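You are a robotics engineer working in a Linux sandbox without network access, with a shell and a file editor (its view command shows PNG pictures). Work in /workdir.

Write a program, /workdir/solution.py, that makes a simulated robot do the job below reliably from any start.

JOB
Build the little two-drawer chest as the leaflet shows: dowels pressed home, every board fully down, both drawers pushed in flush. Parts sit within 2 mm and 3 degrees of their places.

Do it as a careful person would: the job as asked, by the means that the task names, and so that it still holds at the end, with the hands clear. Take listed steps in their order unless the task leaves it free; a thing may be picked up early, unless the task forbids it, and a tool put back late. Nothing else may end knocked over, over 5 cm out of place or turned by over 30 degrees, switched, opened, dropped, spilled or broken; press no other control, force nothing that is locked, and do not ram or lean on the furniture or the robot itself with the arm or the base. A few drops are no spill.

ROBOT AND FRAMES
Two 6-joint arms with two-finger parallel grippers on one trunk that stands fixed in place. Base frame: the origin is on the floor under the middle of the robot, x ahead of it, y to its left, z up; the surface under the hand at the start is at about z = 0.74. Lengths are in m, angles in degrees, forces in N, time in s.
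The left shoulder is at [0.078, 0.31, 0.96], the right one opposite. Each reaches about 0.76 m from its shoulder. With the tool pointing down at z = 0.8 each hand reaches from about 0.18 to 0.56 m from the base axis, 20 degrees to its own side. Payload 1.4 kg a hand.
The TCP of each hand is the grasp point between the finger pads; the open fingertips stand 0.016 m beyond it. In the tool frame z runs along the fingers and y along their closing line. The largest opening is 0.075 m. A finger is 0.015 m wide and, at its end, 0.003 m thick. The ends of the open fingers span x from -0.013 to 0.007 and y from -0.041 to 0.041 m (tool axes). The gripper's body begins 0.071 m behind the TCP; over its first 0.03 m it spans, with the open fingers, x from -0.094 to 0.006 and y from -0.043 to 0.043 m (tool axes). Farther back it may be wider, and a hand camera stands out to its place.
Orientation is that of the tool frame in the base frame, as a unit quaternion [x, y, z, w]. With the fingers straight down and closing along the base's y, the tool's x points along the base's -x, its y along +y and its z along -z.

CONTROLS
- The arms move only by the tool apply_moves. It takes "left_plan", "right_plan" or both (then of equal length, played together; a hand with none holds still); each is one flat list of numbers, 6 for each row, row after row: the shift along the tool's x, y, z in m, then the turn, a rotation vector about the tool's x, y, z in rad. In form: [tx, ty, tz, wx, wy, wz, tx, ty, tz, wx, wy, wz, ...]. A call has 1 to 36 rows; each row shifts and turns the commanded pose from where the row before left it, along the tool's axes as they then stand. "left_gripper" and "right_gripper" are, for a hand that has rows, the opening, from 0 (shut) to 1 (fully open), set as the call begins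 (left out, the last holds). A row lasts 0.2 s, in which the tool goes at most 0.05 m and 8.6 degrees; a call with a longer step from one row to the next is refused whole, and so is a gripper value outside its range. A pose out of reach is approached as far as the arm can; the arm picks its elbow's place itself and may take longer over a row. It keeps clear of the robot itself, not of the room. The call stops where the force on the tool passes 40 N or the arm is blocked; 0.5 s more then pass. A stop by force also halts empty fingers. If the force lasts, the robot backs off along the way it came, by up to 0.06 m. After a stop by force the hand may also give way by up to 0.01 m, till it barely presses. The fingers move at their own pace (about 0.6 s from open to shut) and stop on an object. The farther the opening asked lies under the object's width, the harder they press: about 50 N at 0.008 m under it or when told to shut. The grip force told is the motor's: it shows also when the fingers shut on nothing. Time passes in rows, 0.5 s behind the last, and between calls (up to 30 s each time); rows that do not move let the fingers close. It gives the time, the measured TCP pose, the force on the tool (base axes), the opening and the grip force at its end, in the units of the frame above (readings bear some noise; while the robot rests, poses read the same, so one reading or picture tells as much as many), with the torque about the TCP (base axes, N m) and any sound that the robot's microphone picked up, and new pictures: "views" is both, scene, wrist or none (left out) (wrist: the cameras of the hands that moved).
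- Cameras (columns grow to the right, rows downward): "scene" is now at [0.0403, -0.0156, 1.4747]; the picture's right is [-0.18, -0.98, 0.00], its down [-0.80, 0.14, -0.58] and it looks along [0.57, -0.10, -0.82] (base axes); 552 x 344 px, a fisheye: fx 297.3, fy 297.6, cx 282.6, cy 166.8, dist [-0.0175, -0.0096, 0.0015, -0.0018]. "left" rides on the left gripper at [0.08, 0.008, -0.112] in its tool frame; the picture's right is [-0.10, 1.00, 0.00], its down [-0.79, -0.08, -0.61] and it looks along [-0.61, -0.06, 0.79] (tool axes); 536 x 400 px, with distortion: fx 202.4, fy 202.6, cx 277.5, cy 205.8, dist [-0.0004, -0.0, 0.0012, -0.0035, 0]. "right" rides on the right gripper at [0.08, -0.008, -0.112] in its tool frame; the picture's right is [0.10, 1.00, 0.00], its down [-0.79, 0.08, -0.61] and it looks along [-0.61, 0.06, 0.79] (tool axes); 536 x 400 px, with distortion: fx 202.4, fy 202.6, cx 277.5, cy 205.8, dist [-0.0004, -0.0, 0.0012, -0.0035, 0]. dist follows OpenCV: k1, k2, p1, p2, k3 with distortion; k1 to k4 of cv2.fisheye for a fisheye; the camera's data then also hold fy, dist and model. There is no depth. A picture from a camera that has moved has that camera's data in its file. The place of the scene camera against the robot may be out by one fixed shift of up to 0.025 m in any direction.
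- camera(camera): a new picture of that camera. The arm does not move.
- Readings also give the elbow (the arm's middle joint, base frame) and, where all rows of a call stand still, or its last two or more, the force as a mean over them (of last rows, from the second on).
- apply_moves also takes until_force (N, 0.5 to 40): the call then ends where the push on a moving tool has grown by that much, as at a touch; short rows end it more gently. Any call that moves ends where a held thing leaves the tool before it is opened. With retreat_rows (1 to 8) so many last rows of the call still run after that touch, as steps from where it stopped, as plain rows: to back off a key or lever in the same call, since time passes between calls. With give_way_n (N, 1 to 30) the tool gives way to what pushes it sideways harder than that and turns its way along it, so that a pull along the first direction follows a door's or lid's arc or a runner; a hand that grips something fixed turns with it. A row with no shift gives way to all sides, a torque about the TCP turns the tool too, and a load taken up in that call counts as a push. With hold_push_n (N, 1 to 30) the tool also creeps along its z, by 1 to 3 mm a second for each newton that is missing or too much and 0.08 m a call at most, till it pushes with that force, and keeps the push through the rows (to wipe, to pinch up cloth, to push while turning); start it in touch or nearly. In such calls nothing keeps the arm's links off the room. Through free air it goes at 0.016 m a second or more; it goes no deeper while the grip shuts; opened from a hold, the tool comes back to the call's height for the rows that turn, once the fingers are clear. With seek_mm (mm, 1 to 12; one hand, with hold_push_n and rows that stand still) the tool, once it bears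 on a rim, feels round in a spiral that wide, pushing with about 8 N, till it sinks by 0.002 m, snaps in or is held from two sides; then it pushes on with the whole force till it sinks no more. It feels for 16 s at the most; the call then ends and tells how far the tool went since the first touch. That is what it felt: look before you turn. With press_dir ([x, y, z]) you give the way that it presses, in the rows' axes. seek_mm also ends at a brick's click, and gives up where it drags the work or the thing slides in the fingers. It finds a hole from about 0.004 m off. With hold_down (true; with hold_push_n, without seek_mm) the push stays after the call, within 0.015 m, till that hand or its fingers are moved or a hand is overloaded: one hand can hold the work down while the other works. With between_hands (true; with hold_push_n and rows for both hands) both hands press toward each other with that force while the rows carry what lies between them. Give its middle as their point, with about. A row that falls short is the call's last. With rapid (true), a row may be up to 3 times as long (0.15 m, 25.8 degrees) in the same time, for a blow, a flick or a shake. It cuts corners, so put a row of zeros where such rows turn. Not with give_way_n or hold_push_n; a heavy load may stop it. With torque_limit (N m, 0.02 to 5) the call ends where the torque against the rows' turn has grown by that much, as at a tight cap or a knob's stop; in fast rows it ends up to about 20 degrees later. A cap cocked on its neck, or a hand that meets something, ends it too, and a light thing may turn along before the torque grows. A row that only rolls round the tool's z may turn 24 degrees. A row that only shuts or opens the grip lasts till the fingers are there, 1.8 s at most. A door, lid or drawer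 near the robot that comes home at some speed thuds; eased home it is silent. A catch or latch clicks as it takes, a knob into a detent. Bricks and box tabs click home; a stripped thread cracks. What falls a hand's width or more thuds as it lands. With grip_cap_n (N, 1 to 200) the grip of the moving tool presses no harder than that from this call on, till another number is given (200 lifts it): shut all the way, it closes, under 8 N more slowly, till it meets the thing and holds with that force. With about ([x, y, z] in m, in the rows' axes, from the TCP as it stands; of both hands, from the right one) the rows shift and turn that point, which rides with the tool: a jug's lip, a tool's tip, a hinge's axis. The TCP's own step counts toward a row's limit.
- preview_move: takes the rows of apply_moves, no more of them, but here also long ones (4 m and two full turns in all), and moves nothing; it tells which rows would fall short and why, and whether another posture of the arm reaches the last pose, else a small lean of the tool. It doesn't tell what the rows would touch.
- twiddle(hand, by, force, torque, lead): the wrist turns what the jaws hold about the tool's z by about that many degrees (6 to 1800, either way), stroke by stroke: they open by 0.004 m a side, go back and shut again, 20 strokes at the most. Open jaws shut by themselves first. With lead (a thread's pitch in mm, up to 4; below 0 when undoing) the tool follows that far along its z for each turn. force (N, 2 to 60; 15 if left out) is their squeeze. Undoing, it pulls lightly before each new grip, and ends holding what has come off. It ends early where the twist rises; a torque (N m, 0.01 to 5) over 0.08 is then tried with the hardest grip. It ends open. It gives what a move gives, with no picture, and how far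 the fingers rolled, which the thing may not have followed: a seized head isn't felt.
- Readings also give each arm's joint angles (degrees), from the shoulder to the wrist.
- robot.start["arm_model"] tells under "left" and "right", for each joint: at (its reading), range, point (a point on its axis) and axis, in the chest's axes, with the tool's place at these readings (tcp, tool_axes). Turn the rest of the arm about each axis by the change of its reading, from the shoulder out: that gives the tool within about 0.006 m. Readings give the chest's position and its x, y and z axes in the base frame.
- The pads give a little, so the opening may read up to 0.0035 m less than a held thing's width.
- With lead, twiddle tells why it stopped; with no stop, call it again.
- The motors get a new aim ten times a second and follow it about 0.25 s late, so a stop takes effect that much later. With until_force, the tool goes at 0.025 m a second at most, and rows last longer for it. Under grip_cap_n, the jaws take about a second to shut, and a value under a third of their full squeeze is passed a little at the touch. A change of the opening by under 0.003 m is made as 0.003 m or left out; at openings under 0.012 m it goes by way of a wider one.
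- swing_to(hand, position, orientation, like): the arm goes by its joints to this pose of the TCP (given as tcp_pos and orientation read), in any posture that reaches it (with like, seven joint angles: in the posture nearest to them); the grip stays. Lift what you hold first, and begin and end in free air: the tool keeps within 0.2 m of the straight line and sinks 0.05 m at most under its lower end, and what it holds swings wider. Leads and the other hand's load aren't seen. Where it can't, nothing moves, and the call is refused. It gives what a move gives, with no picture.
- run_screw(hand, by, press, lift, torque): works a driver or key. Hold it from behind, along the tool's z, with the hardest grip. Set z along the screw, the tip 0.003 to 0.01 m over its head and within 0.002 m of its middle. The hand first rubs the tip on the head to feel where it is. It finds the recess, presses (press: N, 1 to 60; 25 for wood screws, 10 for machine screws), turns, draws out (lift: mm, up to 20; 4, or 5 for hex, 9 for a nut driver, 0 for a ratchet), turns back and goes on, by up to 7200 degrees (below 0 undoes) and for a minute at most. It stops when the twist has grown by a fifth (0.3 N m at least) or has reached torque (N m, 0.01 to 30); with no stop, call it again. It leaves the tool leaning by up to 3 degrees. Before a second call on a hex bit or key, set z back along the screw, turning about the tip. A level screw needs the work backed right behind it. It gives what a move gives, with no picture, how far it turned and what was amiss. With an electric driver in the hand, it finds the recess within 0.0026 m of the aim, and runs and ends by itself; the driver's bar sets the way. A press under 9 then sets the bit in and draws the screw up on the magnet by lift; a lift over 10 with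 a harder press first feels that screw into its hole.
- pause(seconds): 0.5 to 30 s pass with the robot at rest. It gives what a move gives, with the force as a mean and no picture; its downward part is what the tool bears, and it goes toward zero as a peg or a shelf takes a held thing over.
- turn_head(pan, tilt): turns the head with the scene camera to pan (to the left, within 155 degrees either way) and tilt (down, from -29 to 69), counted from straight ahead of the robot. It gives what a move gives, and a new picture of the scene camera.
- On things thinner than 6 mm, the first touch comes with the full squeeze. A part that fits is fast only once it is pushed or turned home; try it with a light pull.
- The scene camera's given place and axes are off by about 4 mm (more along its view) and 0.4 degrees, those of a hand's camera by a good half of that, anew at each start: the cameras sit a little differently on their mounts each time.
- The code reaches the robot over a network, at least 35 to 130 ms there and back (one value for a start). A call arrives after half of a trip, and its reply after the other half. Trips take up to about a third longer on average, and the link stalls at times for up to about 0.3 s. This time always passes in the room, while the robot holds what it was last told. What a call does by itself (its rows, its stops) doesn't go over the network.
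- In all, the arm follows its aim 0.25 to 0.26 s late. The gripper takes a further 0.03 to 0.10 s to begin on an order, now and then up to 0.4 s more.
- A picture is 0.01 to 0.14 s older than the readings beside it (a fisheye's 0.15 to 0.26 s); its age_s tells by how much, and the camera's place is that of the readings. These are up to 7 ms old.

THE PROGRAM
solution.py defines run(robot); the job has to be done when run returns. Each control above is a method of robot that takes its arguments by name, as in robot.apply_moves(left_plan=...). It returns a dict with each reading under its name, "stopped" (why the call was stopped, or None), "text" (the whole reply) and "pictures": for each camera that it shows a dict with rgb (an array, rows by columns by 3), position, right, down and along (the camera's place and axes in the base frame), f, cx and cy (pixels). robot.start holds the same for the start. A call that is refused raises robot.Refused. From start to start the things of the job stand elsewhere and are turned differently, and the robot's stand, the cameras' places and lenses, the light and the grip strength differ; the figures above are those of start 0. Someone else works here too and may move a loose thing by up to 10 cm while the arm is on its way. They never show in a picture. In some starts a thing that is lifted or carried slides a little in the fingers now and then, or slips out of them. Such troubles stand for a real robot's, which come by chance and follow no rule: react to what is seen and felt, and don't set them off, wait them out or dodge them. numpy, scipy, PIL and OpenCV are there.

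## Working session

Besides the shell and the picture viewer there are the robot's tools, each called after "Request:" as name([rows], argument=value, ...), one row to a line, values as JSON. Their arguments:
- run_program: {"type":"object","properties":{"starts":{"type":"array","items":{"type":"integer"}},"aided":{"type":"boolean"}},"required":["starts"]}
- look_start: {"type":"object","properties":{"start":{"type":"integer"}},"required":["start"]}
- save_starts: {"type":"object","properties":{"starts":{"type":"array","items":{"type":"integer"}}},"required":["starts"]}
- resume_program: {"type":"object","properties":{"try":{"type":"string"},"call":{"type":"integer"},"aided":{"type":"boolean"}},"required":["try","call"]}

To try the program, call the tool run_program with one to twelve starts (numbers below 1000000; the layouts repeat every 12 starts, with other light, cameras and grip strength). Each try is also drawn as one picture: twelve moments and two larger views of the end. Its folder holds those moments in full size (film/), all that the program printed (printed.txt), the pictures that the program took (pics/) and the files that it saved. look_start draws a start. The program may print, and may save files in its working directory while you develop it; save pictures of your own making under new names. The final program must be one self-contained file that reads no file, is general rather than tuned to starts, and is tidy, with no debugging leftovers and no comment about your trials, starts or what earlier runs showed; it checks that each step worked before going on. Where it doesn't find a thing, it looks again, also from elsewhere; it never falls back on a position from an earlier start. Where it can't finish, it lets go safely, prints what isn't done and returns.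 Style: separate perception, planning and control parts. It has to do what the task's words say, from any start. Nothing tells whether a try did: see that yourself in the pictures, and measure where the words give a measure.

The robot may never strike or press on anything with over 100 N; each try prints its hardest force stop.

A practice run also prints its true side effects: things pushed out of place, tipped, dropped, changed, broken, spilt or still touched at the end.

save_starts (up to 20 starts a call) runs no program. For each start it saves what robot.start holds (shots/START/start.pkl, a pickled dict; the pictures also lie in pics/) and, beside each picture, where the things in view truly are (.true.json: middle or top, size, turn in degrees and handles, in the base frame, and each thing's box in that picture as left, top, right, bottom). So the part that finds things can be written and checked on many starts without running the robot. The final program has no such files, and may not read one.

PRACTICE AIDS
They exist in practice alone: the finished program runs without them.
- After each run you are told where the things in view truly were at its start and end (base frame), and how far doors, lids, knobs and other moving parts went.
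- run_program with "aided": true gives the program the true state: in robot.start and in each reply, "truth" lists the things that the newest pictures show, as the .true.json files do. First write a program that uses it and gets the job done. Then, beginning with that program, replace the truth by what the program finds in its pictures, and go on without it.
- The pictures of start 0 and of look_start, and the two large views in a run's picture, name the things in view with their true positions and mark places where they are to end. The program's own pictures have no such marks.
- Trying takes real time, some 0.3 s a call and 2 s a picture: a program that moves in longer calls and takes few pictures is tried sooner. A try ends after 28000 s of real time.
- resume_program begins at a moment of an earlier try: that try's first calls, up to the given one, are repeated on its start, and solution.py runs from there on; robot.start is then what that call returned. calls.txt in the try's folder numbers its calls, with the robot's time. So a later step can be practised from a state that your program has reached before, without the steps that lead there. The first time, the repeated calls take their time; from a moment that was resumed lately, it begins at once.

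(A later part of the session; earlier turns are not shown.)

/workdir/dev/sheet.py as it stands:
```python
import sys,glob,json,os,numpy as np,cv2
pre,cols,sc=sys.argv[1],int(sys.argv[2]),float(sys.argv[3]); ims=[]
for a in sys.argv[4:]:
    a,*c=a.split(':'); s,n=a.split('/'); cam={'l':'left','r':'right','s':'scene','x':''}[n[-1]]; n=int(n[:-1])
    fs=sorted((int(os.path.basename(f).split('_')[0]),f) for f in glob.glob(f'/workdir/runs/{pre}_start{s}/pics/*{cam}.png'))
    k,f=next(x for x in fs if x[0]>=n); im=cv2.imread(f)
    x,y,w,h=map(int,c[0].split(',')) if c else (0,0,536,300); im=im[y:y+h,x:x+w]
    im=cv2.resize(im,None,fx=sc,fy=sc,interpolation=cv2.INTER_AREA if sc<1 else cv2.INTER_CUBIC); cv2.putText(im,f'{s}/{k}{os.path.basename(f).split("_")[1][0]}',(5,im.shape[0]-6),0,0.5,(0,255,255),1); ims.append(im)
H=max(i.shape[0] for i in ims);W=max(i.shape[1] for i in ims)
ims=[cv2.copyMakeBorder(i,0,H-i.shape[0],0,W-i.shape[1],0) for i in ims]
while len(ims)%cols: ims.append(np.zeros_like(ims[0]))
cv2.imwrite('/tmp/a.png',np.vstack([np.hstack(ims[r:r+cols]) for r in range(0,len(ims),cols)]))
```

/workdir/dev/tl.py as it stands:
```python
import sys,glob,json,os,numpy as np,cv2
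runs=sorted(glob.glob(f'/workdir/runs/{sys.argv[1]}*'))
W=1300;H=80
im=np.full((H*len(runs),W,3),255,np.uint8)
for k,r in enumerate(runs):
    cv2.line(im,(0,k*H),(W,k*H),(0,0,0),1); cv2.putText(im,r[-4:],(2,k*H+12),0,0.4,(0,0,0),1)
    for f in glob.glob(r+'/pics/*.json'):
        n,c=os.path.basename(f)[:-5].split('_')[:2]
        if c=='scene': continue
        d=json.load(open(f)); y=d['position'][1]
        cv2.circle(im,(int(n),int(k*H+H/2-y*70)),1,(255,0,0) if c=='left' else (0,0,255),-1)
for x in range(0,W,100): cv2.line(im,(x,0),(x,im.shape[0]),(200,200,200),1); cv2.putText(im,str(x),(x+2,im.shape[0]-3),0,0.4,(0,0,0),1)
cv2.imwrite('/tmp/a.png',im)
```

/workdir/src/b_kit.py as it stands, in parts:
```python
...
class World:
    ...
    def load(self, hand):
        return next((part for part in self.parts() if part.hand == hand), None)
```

Request:
run_program(starts=[1072,1073,1074,1075,1076,1077,1078,1079,1080,1081,1082,1083])

```text
start 1072: the program ran to its end; ended at 2203 s after 1088 calls; force stops 0; side effects: none; picture: runs/063_start1072/film.png
truly, at the start (base frame, m): chest plinth middle [0.584, 0.198, 0.757], turned -89.0 degrees; chest side middle [0.493, 0.475, 0.791], turned -89.0 degrees; chest partition middle [0.488, 0.381, 0.791], turned -89.0 degrees; chest side middle [0.494, 0.428, 0.791], turned -89.0 degrees; hardboard back middle [0.492, 0.518, 0.786], turned 1.0 degrees; chest top middle [0.399, 0.193, 0.794], turned -89.0 degrees; trinket drawer middle [0.377, -0.116, 0.785], turned -76.0 degrees; trinket drawer middle [0.542, -0.086, 0.785], turned 17.0 degrees; fluted dowel middle [0.437, -0.013, 0.753], turned 87.0 degrees; fluted dowel middle [0.398, -0.015, 0.753], turned -171.0 degrees; fluted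 dowel middle [0.474, 0.041, 0.753], turned 84.0 degrees; fluted dowel middle [0.702, 0.056, 0.744], turned -166.0 degrees; blue work board middle [0.499, 0.196, 0.757], turned -89.0 degrees; folded teal t-shirt middle [0.51, -0.333, 0.771], turned -89.0 degrees; folded teal t-shirt middle [0.518, -0.328, 0.75], turned -91.0 degrees
truly, at the end (base frame, m): chest plinth middle [0.581, 0.197, 0.757], turned -90.0 degrees; chest side middle [0.58, 0.325, 0.808], turned -90.0 degrees; chest partition middle [0.574, 0.197, 0.808], turned -89.0 degrees; chest side middle [0.581, 0.069, 0.808], turned -90.0 degrees; chest top middle [0.58, 0.197, 0.861], turned -90.0 degrees; trinket drawer middle [0.564, 0.133, 0.802], turned -90.0 degrees; trinket drawer middle [0.563, 0.26, 0.802], turned -89.0 degrees; purple t-shirt middle [0.529, 0.707, 0.773], its own corners (two of the hem, then the upper outer ends) [[0.551, 0.651, 0.741], [0.504, 0.701, 0.741], [0.54, 0.813, 0.744], [0.565, 0.735, 0.741]], the middle of its top edge [0.559, 0.72, 0.802], 18% lying open; folded teal t-shirt middle [0.51, -0.333, 0.771], turned -89.0 degrees; folded teal t-shirt middle [0.518, -0.328, 0.75], turned -91.0 degrees; blue work board middle [0.492, 0.194, 0.757], turned -89.0 degrees
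Trying again: the right fingers have missed their hold

start 1073: the program ran to its end; ended at 1955 s after 1001 calls; force stops 0; side effects: none; picture: runs/063_start1073/film.png
truly, at the start (base frame, m): chest plinth middle [0.597, 0.155, 0.757], turned -91.0 degrees; chest side middle [0.518, 0.436, 0.791], turned -91.0 degrees; chest partition middle [0.509, 0.342, 0.791], turned -91.0 degrees; chest side middle [0.517, 0.389, 0.791], turned -91.0 degrees; hardboard back middle [0.519, 0.479, 0.786], turned -1.0 degrees; chest top middle [0.412, 0.159, 0.794], turned -91.0 degrees; trinket drawer middle [0.421, -0.121, 0.785], turned -91.0 degrees; trinket drawer middle [0.613, -0.173, 0.785], turned -96.0 degrees; fluted dowel middle [0.408, -0.019, 0.767], turned -91.0 degrees; fluted dowel middle [0.487, -0.048, 0.753], turned 76.0 degrees; fluted dowel middle [0.585, -0.044, 0.753], turned 76.0 degrees; fluted dowel middle [0.497, 0.025, 0.753], turned 10.0 degrees; fluted dowel middle [0.688, 0.011, 0.753], turned 151.0 degrees; blue work board middle [0.512, 0.157, 0.757], turned -91.0 degrees; folded teal t-shirt middle [0.51, -0.383, 0.771], turned -89.0 degrees; folded teal t-shirt middle [0.518, -0.378, 0.75], turned -91.0 degrees
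truly, at the end (base frame, m): chest plinth middle [0.595, 0.155, 0.757], turned -91.0 degrees; chest side middle [0.597, 0.283, 0.808], turned -91.0 degrees; chest partition middle [0.589, 0.155, 0.808], turned -90.0 degrees; chest side middle [0.593, 0.028, 0.808], turned -91.0 degrees; chest top middle [0.595, 0.155, 0.861], turned -91.0 degrees; trinket drawer middle [0.578, 0.219, 0.802], turned -91.0 degrees; trinket drawer middle [0.576, 0.091, 0.802], turned -91.0 degrees; folded teal t-shirt middle [0.51, -0.383, 0.771], turned -89.0 degrees; purple t-shirt middle [0.529, 0.658, 0.773], its own corners (two of the hem, then the upper outer ends) [[0.551, 0.601, 0.741], [0.504, 0.651, 0.741], [0.539, 0.763, 0.744], [0.565, 0.686, 0.741]], the middle of its top edge [0.559, 0.67, 0.802], 18% lying open; folded teal t-shirt middle [0.518, -0.378, 0.75], turned -91.0 degrees

start 1074: the program ran to its end; ended at 2823 s after 1430 calls; force stops 0; side effects: none; picture: runs/063_start1074/film.png
truly, at the start (base frame, m): chest plinth middle [0.588, -0.048, 0.757], turned -92.0 degrees; chest side middle [0.512, 0.234, 0.791], turned -92.0 degrees; chest partition middle [0.503, 0.14, 0.791], turned -92.0 degrees; chest side middle [0.511, 0.187, 0.791], turned -92.0 degrees; hardboard back middle [0.514, 0.277, 0.786], turned -2.0 degrees; chest top middle [0.403, -0.041, 0.794], turned -92.0 degrees; trinket drawer middle [0.401, -0.335, 0.785], turned -156.0 degrees; trinket drawer middle [0.58, -0.328, 0.785], turned -92.0 degrees; fluted dowel middle [0.42, -0.194, 0.753], turned 112.0 degrees; fluted dowel middle [0.537, -0.196, 0.753], turned 50.0 degrees; fluted dowel middle [0.682, -0.267, 0.75], turned -33.0 degrees; purple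 t-shirt middle [0.529, 0.457, 0.773], its own corners (two of the hem, then the upper outer ends) [[0.551, 0.401, 0.741], [0.504, 0.451, 0.741], [0.54, 0.563, 0.744], [0.565, 0.485, 0.741]], the middle of its top edge [0.559, 0.47, 0.802], 18% lying open; blue work board middle [0.503, -0.045, 0.757], turned -92.0 degrees
truly, at the end (base frame, m): chest plinth middle [0.587, -0.047, 0.757], turned -93.0 degrees; chest side middle [0.594, 0.081, 0.808], turned -93.0 degrees; chest partition middle [0.581, -0.047, 0.808], turned -93.0 degrees; chest side middle [0.581, -0.174, 0.808], turned -93.0 degrees; chest top middle [0.587, -0.047, 0.861], turned -93.0 degrees; trinket drawer middle [0.573, 0.018, 0.802], turned -93.0 degrees; trinket drawer middle [0.567, -0.109, 0.802], turned -93.0 degrees; folded teal t-shirt middle [0.51, -0.583, 0.771], turned -89.0 degrees; purple t-shirt middle [0.529, 0.457, 0.773], its own corners (two of the hem, then the upper outer ends) [[0.551, 0.401, 0.741], [0.504, 0.451, 0.741], [0.54, 0.563, 0.744], [0.565, 0.485, 0.741]], the middle of its top edge [0.559, 0.47, 0.802], 18% lying open; folded teal t-shirt middle [0.518, -0.578, 0.75], turned -91.0 degrees
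Trying again: stopped in row 4 (right hand): the held thing left the tool
Trying again: the top is not fully down
Trying again: the top is not fully down
Trying again: the top is not fully down
Trying again: the top is not fully down
Trying again: the top is not fully down

start 1075: the program ran to its end; ended at 1897 s after 975 calls; force stops 0; side effects: none; picture: runs/063_start1075/film.png
truly, at the start (base frame, m): chest plinth middle [0.571, 0.168, 0.757], turned -89.0 degrees; chest side middle [0.482, 0.446, 0.791], turned -89.0 degrees; chest partition middle [0.477, 0.352, 0.791], turned -89.0 degrees; chest side middle [0.483, 0.399, 0.791], turned -89.0 degrees; hardboard back middle [0.482, 0.489, 0.786], turned 1.0 degrees; chest top middle [0.386, 0.166, 0.794], turned -89.0 degrees; trinket drawer middle [0.404, -0.114, 0.785], turned -89.0 degrees; trinket drawer middle [0.607, -0.119, 0.785], turned -146.0 degrees; fluted dowel middle [0.395, -0.045, 0.753], turned 62.0 degrees; fluted dowel middle [0.483, 0.054, 0.753], turned 76.0 degrees; fluted dowel middle [0.436, 0.008, 0.753], turned -91.0 degrees; fluted dowel middle [0.678, 0.117, 0.744], turned 14.0 degrees; fluted dowel middle [0.416, -0.034, 0.753], turned 76.0 degrees; blue work board middle [0.486, 0.167, 0.757], turned -89.0 degrees; folded teal t-shirt middle [0.51, -0.383, 0.771], turned -89.0 degrees; folded teal t-shirt middle [0.518, -0.378, 0.75], turned -91.0 degrees
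truly, at the end (base frame, m): chest plinth middle [0.565, 0.168, 0.757], turned -89.0 degrees; chest side middle [0.563, 0.296, 0.808], turned -89.0 degrees; chest partition middle [0.558, 0.168, 0.808], turned -89.0 degrees; chest side middle [0.567, 0.04, 0.808], turned -89.0 degrees; chest top middle [0.564, 0.168, 0.861], turned -89.0 degrees; trinket drawer middle [0.547, 0.104, 0.802], turned -89.0 degrees; trinket drawer middle [0.546, 0.231, 0.802], turned -89.0 degrees; folded teal t-shirt middle [0.51, -0.383, 0.771], turned -89.0 degrees; purple t-shirt middle [0.529, 0.658, 0.773], its own corners (two of the hem, then the upper outer ends) [[0.551, 0.601, 0.741], [0.504, 0.651, 0.741], [0.539, 0.763, 0.744], [0.565, 0.686, 0.741]], the middle of its top edge [0.559, 0.67, 0.802], 18% lying open; folded teal t-shirt middle [0.518, -0.378, 0.75], turned -91.0 degrees; blue work board middle [0.48, 0.167, 0.757], turned -89.0 degrees

start 1076: the program ran to its end; ended at 1949 s after 1074 calls; force stops 1, the hardest at 58 N; side effects: none; picture: runs/063_start1076/film.png
truly, at the start (base frame, m): chest plinth middle [0.6, -0.012, 0.757], turned -91.0 degrees; chest side middle [0.521, 0.269, 0.791], turned -91.0 degrees; chest partition middle [0.512, 0.175, 0.791], turned -91.0 degrees; chest side middle [0.52, 0.222, 0.791], turned -91.0 degrees; hardboard back middle [0.522, 0.312, 0.786], turned -1.0 degrees; chest top middle [0.415, -0.008, 0.794], turned -91.0 degrees; trinket drawer middle [0.425, -0.288, 0.785], turned -91.0 degrees; trinket drawer middle [0.568, -0.29, 0.785], turned 178.0 degrees; fluted dowel middle [0.429, -0.216, 0.753], turned 95.0 degrees; fluted dowel middle [0.628, -0.167, 0.753], turned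 60.0 degrees; fluted dowel middle [0.597, -0.163, 0.753], turned 101.0 degrees; fluted dowel middle [0.651, -0.228, 0.753], turned 146.0 degrees; blue work board middle [0.515, -0.01, 0.757], turned -91.0 degrees; purple t-shirt middle [0.529, 0.507, 0.773], its own corners (two of the hem, then the upper outer ends) [[0.551, 0.451, 0.741], [0.504, 0.501, 0.741], [0.54, 0.613, 0.744], [0.565, 0.535, 0.741]], the middle of its top edge [0.559, 0.52, 0.802], 18% lying open; folded teal t-shirt middle [0.51, -0.533, 0.771], turned -89.0 degrees; folded teal t-shirt middle [0.518, -0.528, 0.75], turned -91.0 degrees
truly, at the end (base frame, m): chest plinth middle [0.633, -0.02, 0.757], turned -74.0 degrees; chest side middle [0.598, 0.102, 0.808], turned -74.0 degrees; chest partition middle [0.628, -0.023, 0.808], turned -74.0 degrees; chest side middle [0.668, -0.143, 0.808], turned -75.0 degrees; hardboard back middle [0.688, -0.005, 0.803], turned -74.0 degrees; chest top middle [0.508, -0.045, 0.825], turned -77.0 degrees; trinket drawer middle [0.421, -0.331, 0.785], turned -91.0 degrees; trinket drawer middle [0.565, -0.29, 0.785], turned 178.0 degrees; folded teal t-shirt middle [0.51, -0.533, 0.771], turned -89.0 degrees; purple t-shirt middle [0.529, 0.507, 0.773], its own corners (two of the hem, then the upper outer ends) [[0.551, 0.451, 0.741], [0.504, 0.501, 0.741], [0.54, 0.613, 0.744], [0.565, 0.535, 0.741]], the middle of its top edge [0.559, 0.52, 0.802], 18% lying open; folded teal t-shirt middle [0.518, -0.528, 0.75], turned -91.0 degrees
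Trying again: the top sits badly in the fingers
Trying again: the right hand does not reach
Trying again: the top sits badly in the fingers
Trying again: stopped in row 5 (right hand): the force on the tool passed its limit at 58 N (the readings are from after the stop)
Trying again: stopped in row 1 (right hand): the held thing left the tool
Trying again: stopped in row 6 (right hand): the held thing left the tool
Trying again: stopped in row 4 (right hand): the held thing left the tool
Trying again: the top does not show on the chest
Stopped: the chest is nowhere to be seen.  Not done: the top, the drawers

start 1077: the program ran to its end; ended at 2016 s after 1035 calls; force stops 0; side effects: none; picture: runs/063_start1077/film.png
truly, at the start (base frame, m): chest plinth middle [0.585, 0.1, 0.757], turned -90.0 degrees; chest side middle [0.5, 0.379, 0.791], turned -90.0 degrees; chest partition middle [0.494, 0.285, 0.791], turned -90.0 degrees; chest side middle [0.5, 0.332, 0.791], turned -90.0 degrees; hardboard back middle [0.5, 0.422, 0.786], turned 0.0 degrees; chest top middle [0.4, 0.1, 0.794], turned -90.0 degrees; trinket drawer middle [0.415, -0.18, 0.785], turned -90.0 degrees; trinket drawer middle [0.582, -0.2, 0.785], turned 78.0 degrees; fluted dowel middle [0.442, -0.048, 0.753], turned -50.0 degrees; fluted dowel middle [0.697, -0.151, 0.744], turned 45.0 degrees; fluted dowel middle [0.478, -0.049, 0.753], turned 87.0 degrees; fluted dowel middle [0.585, -0.056, 0.753], turned 99.0 degrees; fluted dowel middle [0.522, -0.103, 0.753], turned 95.0 degrees; blue work board middle [0.5, 0.1, 0.757], turned -90.0 degrees; folded teal t-shirt middle [0.51, -0.433, 0.771], turned -89.0 degrees; folded teal t-shirt middle [0.518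, -0.428, 0.75], turned -91.0 degrees
truly, at the end (base frame, m): chest plinth middle [0.578, 0.1, 0.757], turned -90.0 degrees; chest side middle [0.579, 0.228, 0.808], turned -91.0 degrees; chest partition middle [0.571, 0.1, 0.808], turned -91.0 degrees; chest side middle [0.577, -0.028, 0.808], turned -90.0 degrees; chest top middle [0.577, 0.1, 0.861], turned -90.0 degrees; trinket drawer middle [0.561, 0.164, 0.802], turned -91.0 degrees; trinket drawer middle [0.56, 0.036, 0.802], turned -90.0 degrees; folded teal t-shirt middle [0.51, -0.433, 0.771], turned -89.0 degrees; purple t-shirt middle [0.529, 0.607, 0.773], its own corners (two of the hem, then the upper outer ends) [[0.551, 0.551, 0.741], [0.504, 0.601, 0.741], [0.54, 0.713, 0.744], [0.565, 0.635, 0.741]], the middle of its top edge [0.559, 0.62, 0.802], 18% lying open; folded teal t-shirt middle [0.518, -0.428, 0.75], turned -91.0 degrees
Trying again: the back has not found its grooves

start 1078: the program ran to its end; ended at 1923 s after 965 calls; force stops 0; side effects: none; picture: runs/063_start1078/film.png
truly, at the start (base frame, m): chest plinth middle [0.585, -0.05, 0.757], turned -90.0 degrees; chest side middle [0.5, 0.229, 0.791], turned -90.0 degrees; chest partition middle [0.493, 0.135, 0.791], turned -90.0 degrees; chest side middle [0.5, 0.182, 0.791], turned -90.0 degrees; hardboard back middle [0.5, 0.272, 0.786], turned 0.0 degrees; chest top middle [0.4, -0.05, 0.794], turned -90.0 degrees; trinket drawer middle [0.397, -0.354, 0.785], turned -157.0 degrees; trinket drawer middle [0.687, -0.346, 0.785], turned -104.0 degrees; fluted dowel middle [0.416, -0.201, 0.753], turned -71.0 degrees; fluted dowel middle [0.44, -0.228, 0.767], turned -90.0 degrees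; fluted dowel middle [0.498, -0.277, 0.753], turned -57.0 degrees; fluted dowel middle [0.557, -0.292, 0.753], turned -79.0 degrees; fluted dowel middle [0.707, -0.133, 0.744], turned -21.0 degrees; purple t-shirt middle [0.529, 0.457, 0.773], its own corners (two of the hem, then the upper outer ends) [[0.551, 0.401, 0.741], [0.504, 0.451, 0.741], [0.54, 0.563, 0.744], [0.565, 0.485, 0.741]], the middle of its top edge [0.559, 0.47, 0.802], 18% lying open; blue work board middle [0.5, -0.05, 0.757], turned -90.0 degrees
truly, at the end (base frame, m): chest plinth middle [0.591, -0.052, 0.757], turned -90.0 degrees; chest side middle [0.59, 0.076, 0.808], turned -90.0 degrees; chest partition middle [0.585, -0.053, 0.808], turned -90.0 degrees; chest side middle [0.592, -0.18, 0.808], turned -90.0 degrees; chest top middle [0.591, -0.052, 0.861], turned -90.0 degrees; trinket drawer middle [0.573, 0.012, 0.802], turned -90.0 degrees; trinket drawer middle [0.574, -0.116, 0.802], turned -90.0 degrees; folded teal t-shirt middle [0.51, -0.583, 0.771], turned -89.0 degrees; purple t-shirt middle [0.529, 0.457, 0.773], its own corners (two of the hem, then the upper outer ends) [[0.551, 0.401, 0.741], [0.504, 0.451, 0.741], [0.54, 0.563, 0.744], [0.565, 0.485, 0.741]], the middle of its top edge [0.559, 0.47, 0.802], 18% lying open; folded teal t-shirt middle [0.518, -0.578, 0.75], turned -91.0 degrees
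Trying again: the left hand does not reach

start 1079: the program ran to its end; ended at 2207 s after 1115 calls; force stops 0; side effects: none; picture: runs/063_start1079/film.png
truly, at the start (base frame, m): chest plinth middle [0.635, -0.05, 0.757], turned -90.0 degrees; chest side middle [0.55, 0.229, 0.791], turned -90.0 degrees; chest partition middle [0.543, 0.135, 0.791], turned -90.0 degrees; chest side middle [0.55, 0.182, 0.791], turned -90.0 degrees; hardboard back middle [0.55, 0.272, 0.786], turned 0.0 degrees; chest top middle [0.45, -0.05, 0.794], turned -90.0 degrees; trinket drawer middle [0.424, -0.352, 0.785], turned -138.0 degrees; trinket drawer middle [0.642, -0.362, 0.785], turned -101.0 degrees; fluted dowel middle [0.552, -0.256, 0.753], turned 55.0 degrees; fluted dowel middle [0.703, -0.229, 0.753], turned -54.0 degrees; fluted dowel middle [0.45, -0.205, 0.753], turned 82.0 degrees; fluted dowel middle [0.743, -0.127, 0.744], turned 2.0 degrees; fluted dowel middle [0.556, -0.204, 0.753], turned 70.0 degrees; blue work board middle [0.55, -0.05, 0.757], turned -90.0 degrees; purple t-shirt middle [0.579, 0.457, 0.773], its own corners (two of the hem, then the upper outer ends) [[0.601, 0.401, 0.741], [0.554, 0.451, 0.741], [0.59, 0.563, 0.744], [0.615, 0.485, 0.741]], the middle of its top edge [0.609, 0.47, 0.802], 18% lying open
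truly, at the end (base frame, m): chest plinth middle [0.631, -0.052, 0.757], turned -91.0 degrees; chest side middle [0.633, 0.076, 0.808], turned -91.0 degrees; chest partition middle [0.625, -0.052, 0.808], turned -90.0 degrees; chest side middle [0.63, -0.18, 0.808], turned -90.0 degrees; chest top middle [0.631, -0.052, 0.861], turned -91.0 degrees; trinket drawer middle [0.614, 0.013, 0.802], turned -91.0 degrees; trinket drawer middle [0.613, -0.115, 0.802], turned -90.0 degrees; folded teal t-shirt middle [0.56, -0.583, 0.771], turned -89.0 degrees; purple t-shirt middle [0.579, 0.457, 0.773], its own corners (two of the hem, then the upper outer ends) [[0.601, 0.401, 0.741], [0.554, 0.451, 0.741], [0.59, 0.563, 0.744], [0.615, 0.485, 0.741]], the middle of its top edge [0.609, 0.47, 0.802], 18% lying open; folded teal t-shirt middle [0.568, -0.578, 0.75], turned -91.0 degrees
Trying again: the left fingers have missed their hold
Trying again: the left fingers have missed their hold

start 1080: the program ran to its end; ended at 1920 s after 1012 calls; force stops 0; side effects: none; picture: runs/063_start1080/film.png
truly, at the start (base frame, m): chest plinth middle [0.62, 0.015, 0.757], turned -90.0 degrees; chest side middle [0.535, 0.294, 0.791], turned -90.0 degrees; chest partition middle [0.528, 0.2, 0.791], turned -90.0 degrees; chest side middle [0.535, 0.247, 0.791], turned -90.0 degrees; hardboard back middle [0.535, 0.337, 0.786], turned 0.0 degrees; chest top middle [0.435, 0.015, 0.794], turned -90.0 degrees; trinket drawer middle [0.451, -0.265, 0.785], turned -90.0 degrees; trinket drawer middle [0.623, -0.265, 0.785], turned -90.0 degrees; fluted dowel middle [0.67, -0.185, 0.753], turned -4.0 degrees; fluted dowel middle [0.534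, -0.136, 0.753], turned 57.0 degrees; folded teal t-shirt middle [0.56, -0.483, 0.771], turned -89.0 degrees; purple t-shirt middle [0.579, 0.558, 0.773], its own corners (two of the hem, then the upper outer ends) [[0.601, 0.501, 0.741], [0.554, 0.551, 0.741], [0.589, 0.663, 0.744], [0.615, 0.586, 0.741]], the middle of its top edge [0.609, 0.57, 0.802], 18% lying open; folded teal t-shirt middle [0.569, -0.478, 0.75], turned -91.0 degrees
truly, at the end (base frame, m): chest plinth middle [0.613, 0.016, 0.757], turned -90.0 degrees; chest side middle [0.613, 0.144, 0.808], turned -90.0 degrees; chest partition middle [0.606, 0.015, 0.808], turned -90.0 degrees; chest side middle [0.612, -0.112, 0.808], turned -90.0 degrees; chest top middle [0.612, 0.016, 0.861], turned -90.0 degrees; trinket drawer middle [0.595, 0.08, 0.802], turned -91.0 degrees; trinket drawer middle [0.595, -0.048, 0.802], turned -90.0 degrees; folded teal t-shirt middle [0.56, -0.483, 0.771], turned -89.0 degrees; purple t-shirt middle [0.579, 0.558, 0.773], its own corners (two of the hem, then the upper outer ends) [[0.601, 0.501, 0.741], [0.554, 0.551, 0.741], [0.589, 0.663, 0.744], [0.615, 0.586, 0.741]], the middle of its top edge [0.609, 0.57, 0.802], 18% lying open; folded teal t-shirt middle [0.569, -0.478, 0.75], turned -91.0 degrees

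start 1081: the program ran to its end; ended at 1848 s after 916 calls; force stops 0; side effects: none; picture: runs/063_start1081/film.png
truly, at the start (base frame, m): chest plinth middle [0.585, 0.1, 0.757], turned -90.0 degrees; chest side middle [0.5, 0.379, 0.791], turned -90.0 degrees; chest partition middle [0.494, 0.285, 0.791], turned -90.0 degrees; chest side middle [0.5, 0.332, 0.791], turned -90.0 degrees; hardboard back middle [0.5, 0.422, 0.786], turned 0.0 degrees; chest top middle [0.4, 0.1, 0.794], turned -90.0 degrees; trinket drawer middle [0.415, -0.18, 0.785], turned -90.0 degrees; trinket drawer middle [0.56, -0.184, 0.785], turned 174.0 degrees; fluted dowel middle [0.445, -0.107, 0.753], turned 38.0 degrees; fluted dowel middle [0.377, -0.053, 0.753], turned 71.0 degrees; fluted dowel middle [0.385, -0.107, 0.753], turned -83.0 degrees; purple t-shirt middle [0.529, 0.607, 0.773], its own corners (two of the hem, then the upper outer ends) [[0.551, 0.551, 0.741], [0.504, 0.601, 0.741], [0.54, 0.713, 0.744], [0.565, 0.635, 0.741]], the middle of its top edge [0.559, 0.62, 0.802], 18% lying open; blue work board middle [0.5, 0.1, 0.757], turned -90.0 degrees
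truly, at the end (base frame, m): chest plinth middle [0.588, 0.102, 0.757], turned -90.0 degrees; chest side middle [0.588, 0.23, 0.808], turned -90.0 degrees; chest partition middle [0.581, 0.101, 0.808], turned -90.0 degrees; chest side middle [0.588, -0.026, 0.808], turned -90.0 degrees; chest top middle [0.587, 0.102, 0.861], turned -90.0 degrees; trinket drawer middle [0.571, 0.165, 0.802], turned -89.0 degrees; trinket drawer middle [0.57, 0.038, 0.802], turned -91.0 degrees; folded teal t-shirt middle [0.51, -0.433, 0.771], turned -89.0 degrees; purple t-shirt middle [0.529, 0.607, 0.773], its own corners (two of the hem, then the upper outer ends) [[0.551, 0.551, 0.741], [0.504, 0.601, 0.741], [0.54, 0.713, 0.744], [0.565, 0.635, 0.741]], the middle of its top edge [0.559, 0.62, 0.802], 18% lying open; folded teal t-shirt middle [0.518, -0.428, 0.75], turned -91.0 degrees

start 1082: the program ran to its end; ended at 2274 s after 1138 calls; force stops 0; side effects: none; picture: runs/063_start1082/film.png
truly, at the start (base frame, m): chest plinth middle [0.585, 0.2, 0.757], turned -90.0 degrees; chest side middle [0.5, 0.479, 0.791], turned -90.0 degrees; chest partition middle [0.493, 0.385, 0.791], turned -90.0 degrees; chest side middle [0.5, 0.432, 0.791], turned -90.0 degrees; hardboard back middle [0.5, 0.522, 0.786], turned 0.0 degrees; chest top middle [0.4, 0.2, 0.794], turned -90.0 degrees; trinket drawer middle [0.394, -0.1, 0.785], turned -7.0 degrees; trinket drawer middle [0.587, -0.08, 0.785], turned -90.0 degrees; fluted dowel middle [0.48, 0.022, 0.767], turned -76.0 degrees; fluted dowel middle [0.437, -0.002, 0.753], turned 68.0 degrees; fluted dowel middle [0.58, 0.053, 0.753], turned 52.0 degrees; blue work board middle [0.5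, 0.2, 0.757], turned -90.0 degrees; folded teal t-shirt middle [0.51, -0.333, 0.771], turned -89.0 degrees; folded teal t-shirt middle [0.518, -0.328, 0.75], turned -91.0 degrees
truly, at the end (base frame, m): chest plinth middle [0.582, 0.205, 0.757], turned -88.0 degrees; chest side middle [0.577, 0.333, 0.808], turned -88.0 degrees; chest partition middle [0.575, 0.204, 0.808], turned -88.0 degrees; chest side middle [0.585, 0.077, 0.808], turned -88.0 degrees; chest top middle [0.581, 0.205, 0.861], turned -88.0 degrees; trinket drawer middle [0.562, 0.268, 0.802], turned -88.0 degrees; trinket drawer middle [0.567, 0.14, 0.802], turned -88.0 degrees; purple t-shirt middle [0.529, 0.708, 0.773], its own corners (two of the hem, then the upper outer ends) [[0.551, 0.651, 0.741], [0.504, 0.701, 0.741], [0.539, 0.813, 0.744], [0.565, 0.736, 0.741]], the middle of its top edge [0.559, 0.72, 0.802], 18% lying open; folded teal t-shirt middle [0.51, -0.333, 0.771], turned -89.0 degrees; folded teal t-shirt middle [0.518, -0.328, 0.75], turned -91.0 degrees; blue work board middle [0.493, 0.199, 0.757], turned -90.0 degrees
Trying again: the left fingers have missed their hold
Trying again: the back has not found the first groove

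start 1083: the program ran to its end; ended at 2016 s after 1089 calls; force stops 0; side effects: none; picture: runs/063_start1083/film.png
truly, at the start (base frame, m): chest plinth middle [0.6, 0.04, 0.757], turned -90.0 degrees; chest side middle [0.516, 0.32, 0.791], turned -90.0 degrees; chest partition middle [0.509, 0.226, 0.791], turned -90.0 degrees; chest side middle [0.516, 0.273, 0.791], turned -90.0 degrees; hardboard back middle [0.516, 0.363, 0.786], turned 0.0 degrees; chest top middle [0.415, 0.041, 0.794], turned -90.0 degrees; trinket drawer middle [0.447, -0.275, 0.785], turned -92.0 degrees; trinket drawer middle [0.601, -0.24, 0.785], turned -90.0 degrees; fluted dowel middle [0.508, -0.168, 0.753], turned -148.0 degrees; fluted dowel middle [0.691, -0.105, 0.753], turned 167.0 degrees; fluted dowel middle [0.457, -0.179, 0.753], turned -43.0 degrees; fluted dowel middle [0.396, -0.113, 0.753], turned 98.0 degrees; folded teal t-shirt middle [0.51, -0.483, 0.771], turned -89.0 degrees; folded teal t-shirt middle [0.518, -0.478, 0.75], turned -91.0 degrees; purple t-shirt middle [0.529, 0.557, 0.773], its own corners (two of the hem, then the upper outer ends) [[0.551, 0.501, 0.741], [0.504, 0.551, 0.741], [0.54, 0.663, 0.744], [0.565, 0.585, 0.741]], the middle of its top edge [0.559, 0.57, 0.802], 18% lying open
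truly, at the end (base frame, m): chest plinth middle [0.595, 0.039, 0.757], turned -91.0 degrees; chest side middle [0.595, 0.166, 0.808], turned -91.0 degrees; chest partition middle [0.588, 0.039, 0.808], turned -91.0 degrees; chest side middle [0.593, -0.089, 0.808], turned -91.0 degrees; chest top middle [0.594, 0.039, 0.861], turned -90.0 degrees; trinket drawer middle [0.576, -0.025, 0.802], turned -90.0 degrees; trinket drawer middle [0.577, 0.103, 0.802], turned -91.0 degrees; folded teal t-shirt middle [0.51, -0.483, 0.771], turned -89.0 degrees; purple t-shirt middle [0.529, 0.557, 0.773], its own corners (two of the hem, then the upper outer ends) [[0.551, 0.501, 0.741], [0.504, 0.551, 0.741], [0.54, 0.663, 0.744], [0.565, 0.585, 0.741]], the middle of its top edge [0.559, 0.57, 0.802], 18% lying open; folded teal t-shirt middle [0.518, -0.478, 0.75], turned -91.0 degrees
Trying again: stopped in row 9 (left hand): the held thing left the tool
Trying again: the back has not found its grooves
Trying again: the back has not found its grooves
```

```bash
cd /workdir; cmp solution.py tmp/v7.py && echo v7; python3 - <<'EOF'
import numpy as np
D={
1072:"581 197 580 325 574 197 581 69 580 197 563 260 564 133 -89 -90",
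1073:"595 155 597 283 589 155 593 28 595 155 578 219 576 91 -91 -91",
1074:"587 -47 594 81 581 -47 581 -174 587 -47 573 18 567 -109 -93 -93",
1075:"565 168 563 296 558 168 567 40 564 168 546 231 547 104 -89 -89",
1077:"578 100 579 228 571 100 577 -28 577 100 561 164 560 36 -91 -90",
1078:"591 -52 590 76 585 -53 592 -180 591 -52 573 12 574 -116 -90 -90",
1079:"631 -52 633 76 625 -52 630 -180 631 -52 614 13 613 -115 -91 -90",
1080:"613 16 613 144 606 15 612 -112 612 16 595 80 595 -48 -91 -90",
1081:"588 102 588 230 581 101 588 -26 587 102 571 165 570 38 -89 -91",
1082:"582 205 577 333 575 204 585 77 581 205 562 268 567 140 -88 -88",
1083:"595 39 595 166 588 39 593 -89 594 39 577 103 576 -25 -91 -90"}
P=np.array([[0,0],[0,127.5],[-6.65,0],[0,-127.5],[-0.4,0]])
for s,t in D.items():
    v=np.array(t.split(),float); Q=v[:14].reshape(7,2); a=np.arctan2(-(Q[1,0]-Q[3,0]),Q[1,1]-Q[3,1])
    R=np.array([[np.cos(a),-np.sin(a)],[np.sin(a),np.cos(a)]]); o=(Q[:5]-P@R.T).mean(0); L=(Q-o)@R
    e=L[5:]-[[-18.15,63.75],[-18.15,-63.75]]
    print(s,'boards max',np.abs(L[:5]-P).max().round(1),'drawers (deep+,side)',e.round(1).tolist(),'turn',(v[14:]+90-np.degrees(a)).round(1).tolist())
EOF
python3 dev/tl.py 063
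```

```text
v7
1072 boards max 0.5 drawers (deep+,side) [[0.8, -0.7], [1.3, -0.2]] turn [0.8, -0.2]
1073 boards max 0.4 drawers (deep+,side) [[-0.1, -0.2], [-0.1, -0.7]] turn [-0.1, -0.1]
1074 boards max 0.5 drawers (deep+,side) [[0.5, 0.3], [0.9, 0.7]] turn [-0.1, -0.1]
1075 boards max 0.5 drawers (deep+,side) [[0.3, -0.5], [-0.7, 0.0]] turn [0.1, 0.1]
1077 boards max 0.5 drawers (deep+,side) [[0.8, 0.1], [0.8, -0.4]] turn [-0.6, 0.4]
1078 boards max 0.8 drawers (deep+,side) [[0.4, 0.6], [0.4, 0.1]] turn [-0.4, -0.4]
1079 boards max 0.5 drawers (deep+,side) [[-0.0, 1.1], [0.5, 0.6]] turn [-0.3, 0.7]
1080 boards max 0.8 drawers (deep+,side) [[0.3, 0.4], [0.8, -0.1]] turn [-0.8, 0.2]
1081 boards max 0.8 drawers (deep+,side) [[1.3, -0.5], [0.3, -0.0]] turn [1.0, -1.0]
1082 boards max 0.7 drawers (deep+,side) [[0.7, -0.0], [1.7, -0.6]] turn [0.2, 0.2]
1083 boards max 0.6 drawers (deep+,side) [[0.2, 0.3], [0.2, -0.2]] turn [-0.6, 0.4]
```

View /workdir/runs/063_start1076/film.png

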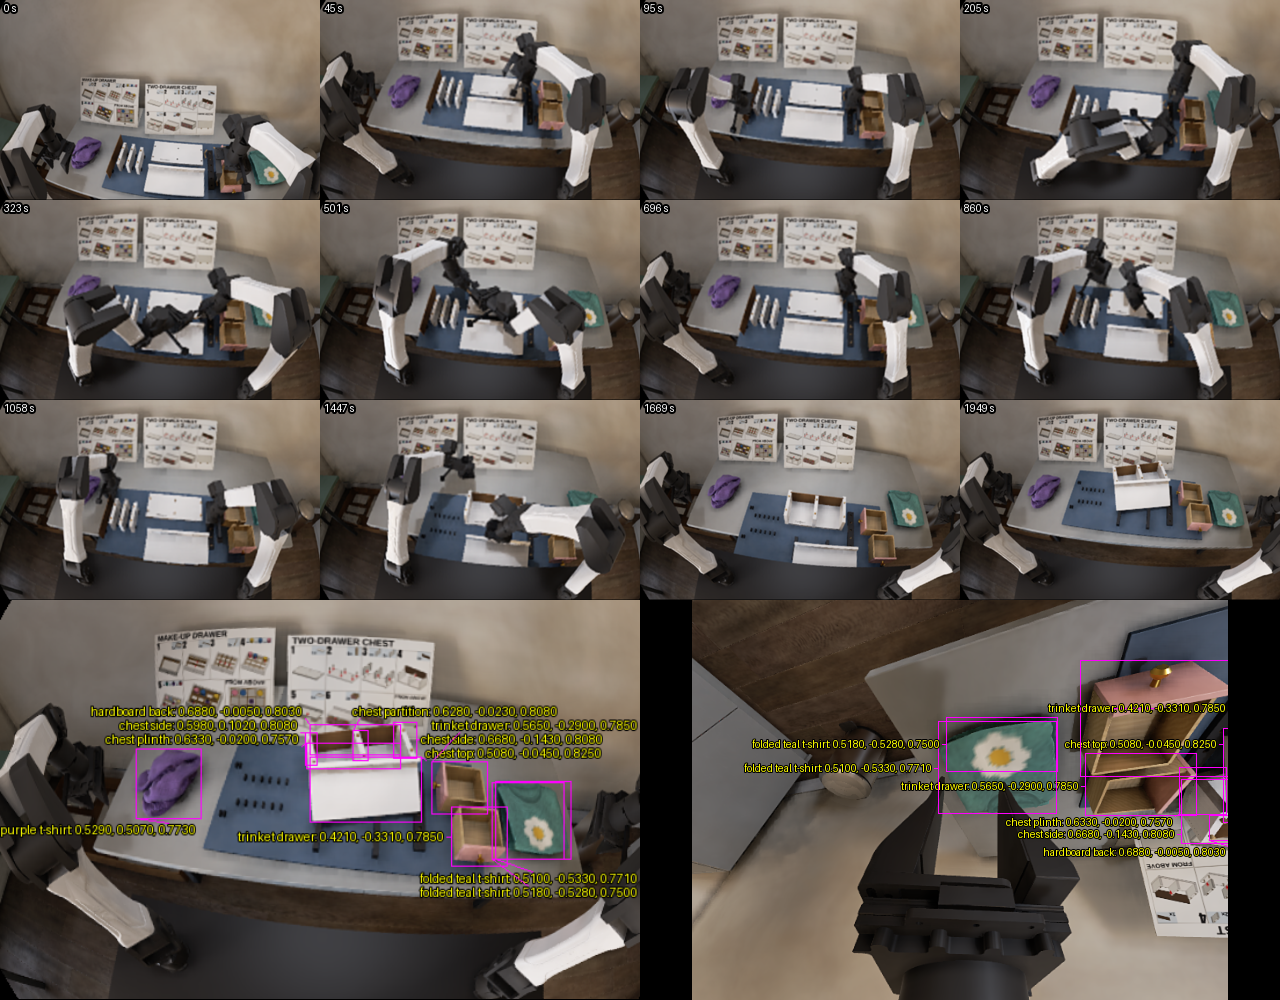

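View /tmp/a.png

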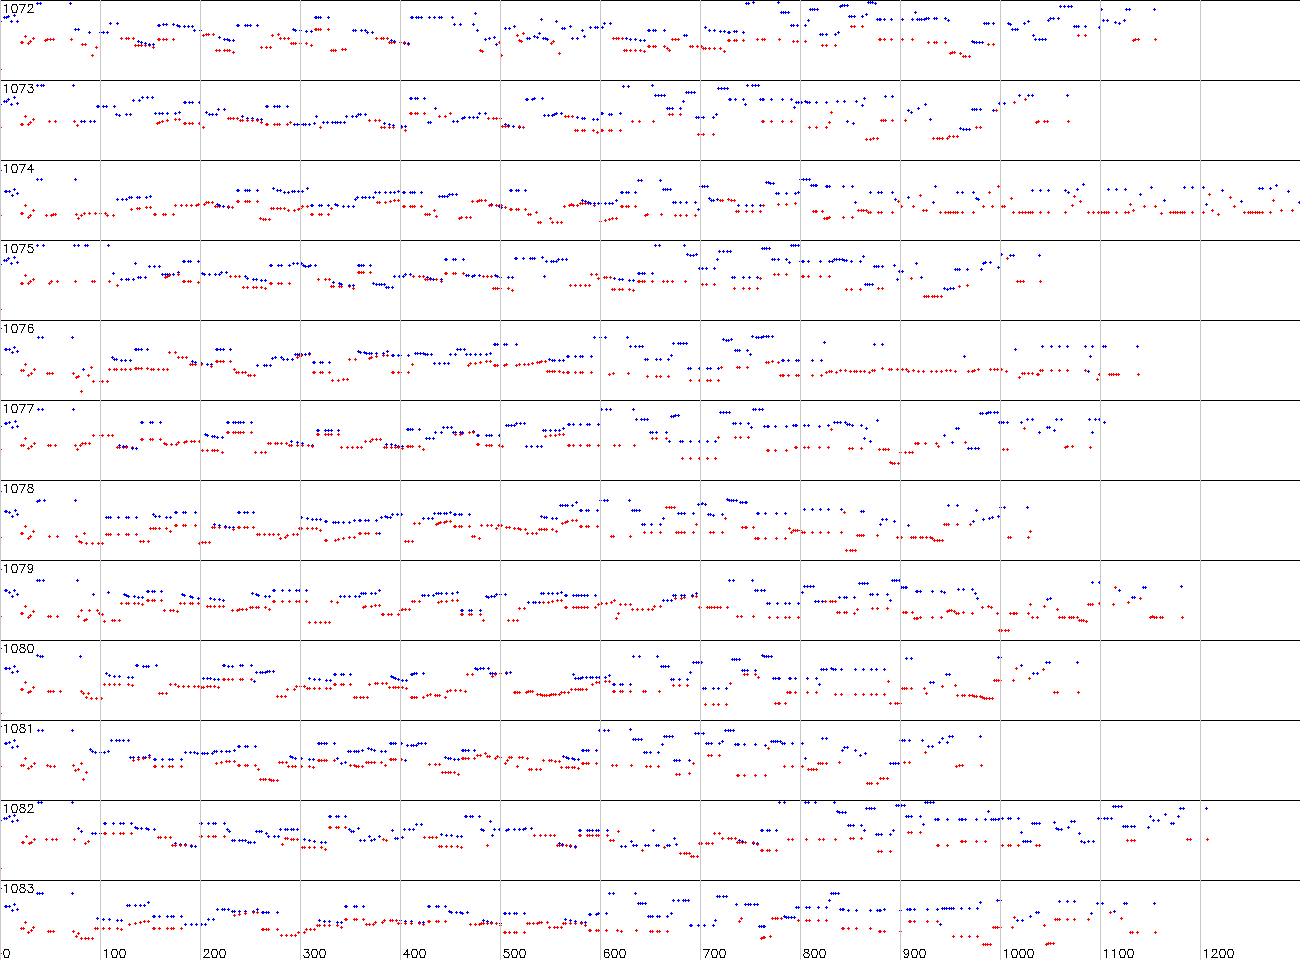

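```bash
cd /workdir; python3 dev/sheet.py 063 4 0.6 1072/790l 1073/652l 1074/660l 1075/686l 1077/632l 1078/630l 1079/750l 1080/655l 1081/630l 1082/832l 1083/632l 1076/628l 1072/805l 1073/668l 1074/678l 1075/702l 1077/648l 1078/645l 1079/768l 1080/670l 1081/645l 1082/848l 1083/648l 1076/645l; cp /tmp/a.png /tmp/b.png
cat > dev/z11.py <<'EOF'
import glob,os,json,cv2,numpy as np
ims=[]
for s in range(1072,1084):
    r=glob.glob(f'/workdir/runs/063_start{s}')[0]
    fs=sorted((int(os.path.basename(f).split('_')[0]),f) for f in glob.glob(r+'/pics/*.json') if 'scene' not in f)
    g=[]
    for n,f in fs:
        d=json.load(open(f))
        if n>700 and d['position'][0]<0.235 and abs(d['position'][1])<0.35: g.append((n,f))
    print(s,[f'{n}{os.path.basename(f).split("_")[1][0]}' for n,f in g][:14])
EOF
python3 dev/z11.py; python3 dev/sheet.py 063 4 0.6 1072/925x 1073/812x 1074/845x 1075/845x 1077/828x 1078/790x 1079/945x 1080/882x 1081/780x 1082/1030x 1083/935x 1076/822x 1076/845r 1076/880r 1076/920r 1076/945r 1076/962x 1076/975r 1076/990r 1076/1015r
```

```text
1072 ['728r', '729r', '734r', '736r', '743r', '779r', '963r', '965r', '969r', '1033l', '1076l', '1078l', '1078r', '1085r']
1073 ['885l', '892l', '930l', '933r', '937r', '939r', '942r', '947r', '960l', '963l', '966l', '969l', '972l', '974l']
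1074 ['709l', '711l', '713l', '717l', '720r', '722r', '728r', '731r', '734r', '738l', '746l', '752l', '760l', '800l']
1075 ['865l', '867l', '869l', '872l', '944l', '947l', '950l', '953l', '1017r', '1020r', '1023r']
1076 ['752l', '756l', '758l', '761l', '964l', '1097r', '1103l', '1105l', '1109r', '1111r', '1113r', '1116r', '1118r']
1077 ['952l', '968l', '971l', '975l', '978l', '1056l', '1061l']
1078 ['727l', '729l', '731l', '733l', '736l', '932r', '934r', '937r', '939r', '942r', '983l', '1000l', '1004l']
1079 ['815l', '818l', '822l', '825r', '830r', '832r', '835r', '892l', '894l', '896l', '899l', '901l', '903l', '905l']
1080 ['701l', '744r', '747r', '755r', '764l', '766l', '768l', '771l', '957r', '962r', '964r', '969r', '982r', '984r']
1081 ['949l', '952l', '956r', '959r', '962r']
1082 ['714r', '719r', '1123l', '1125l', '1127l', '1187r', '1190r']
1083 ['772r', '775r', '777r', '781r', '784l', '786l', '788l', '791l', '794l', '1091l', '1124l', '1126l']
```

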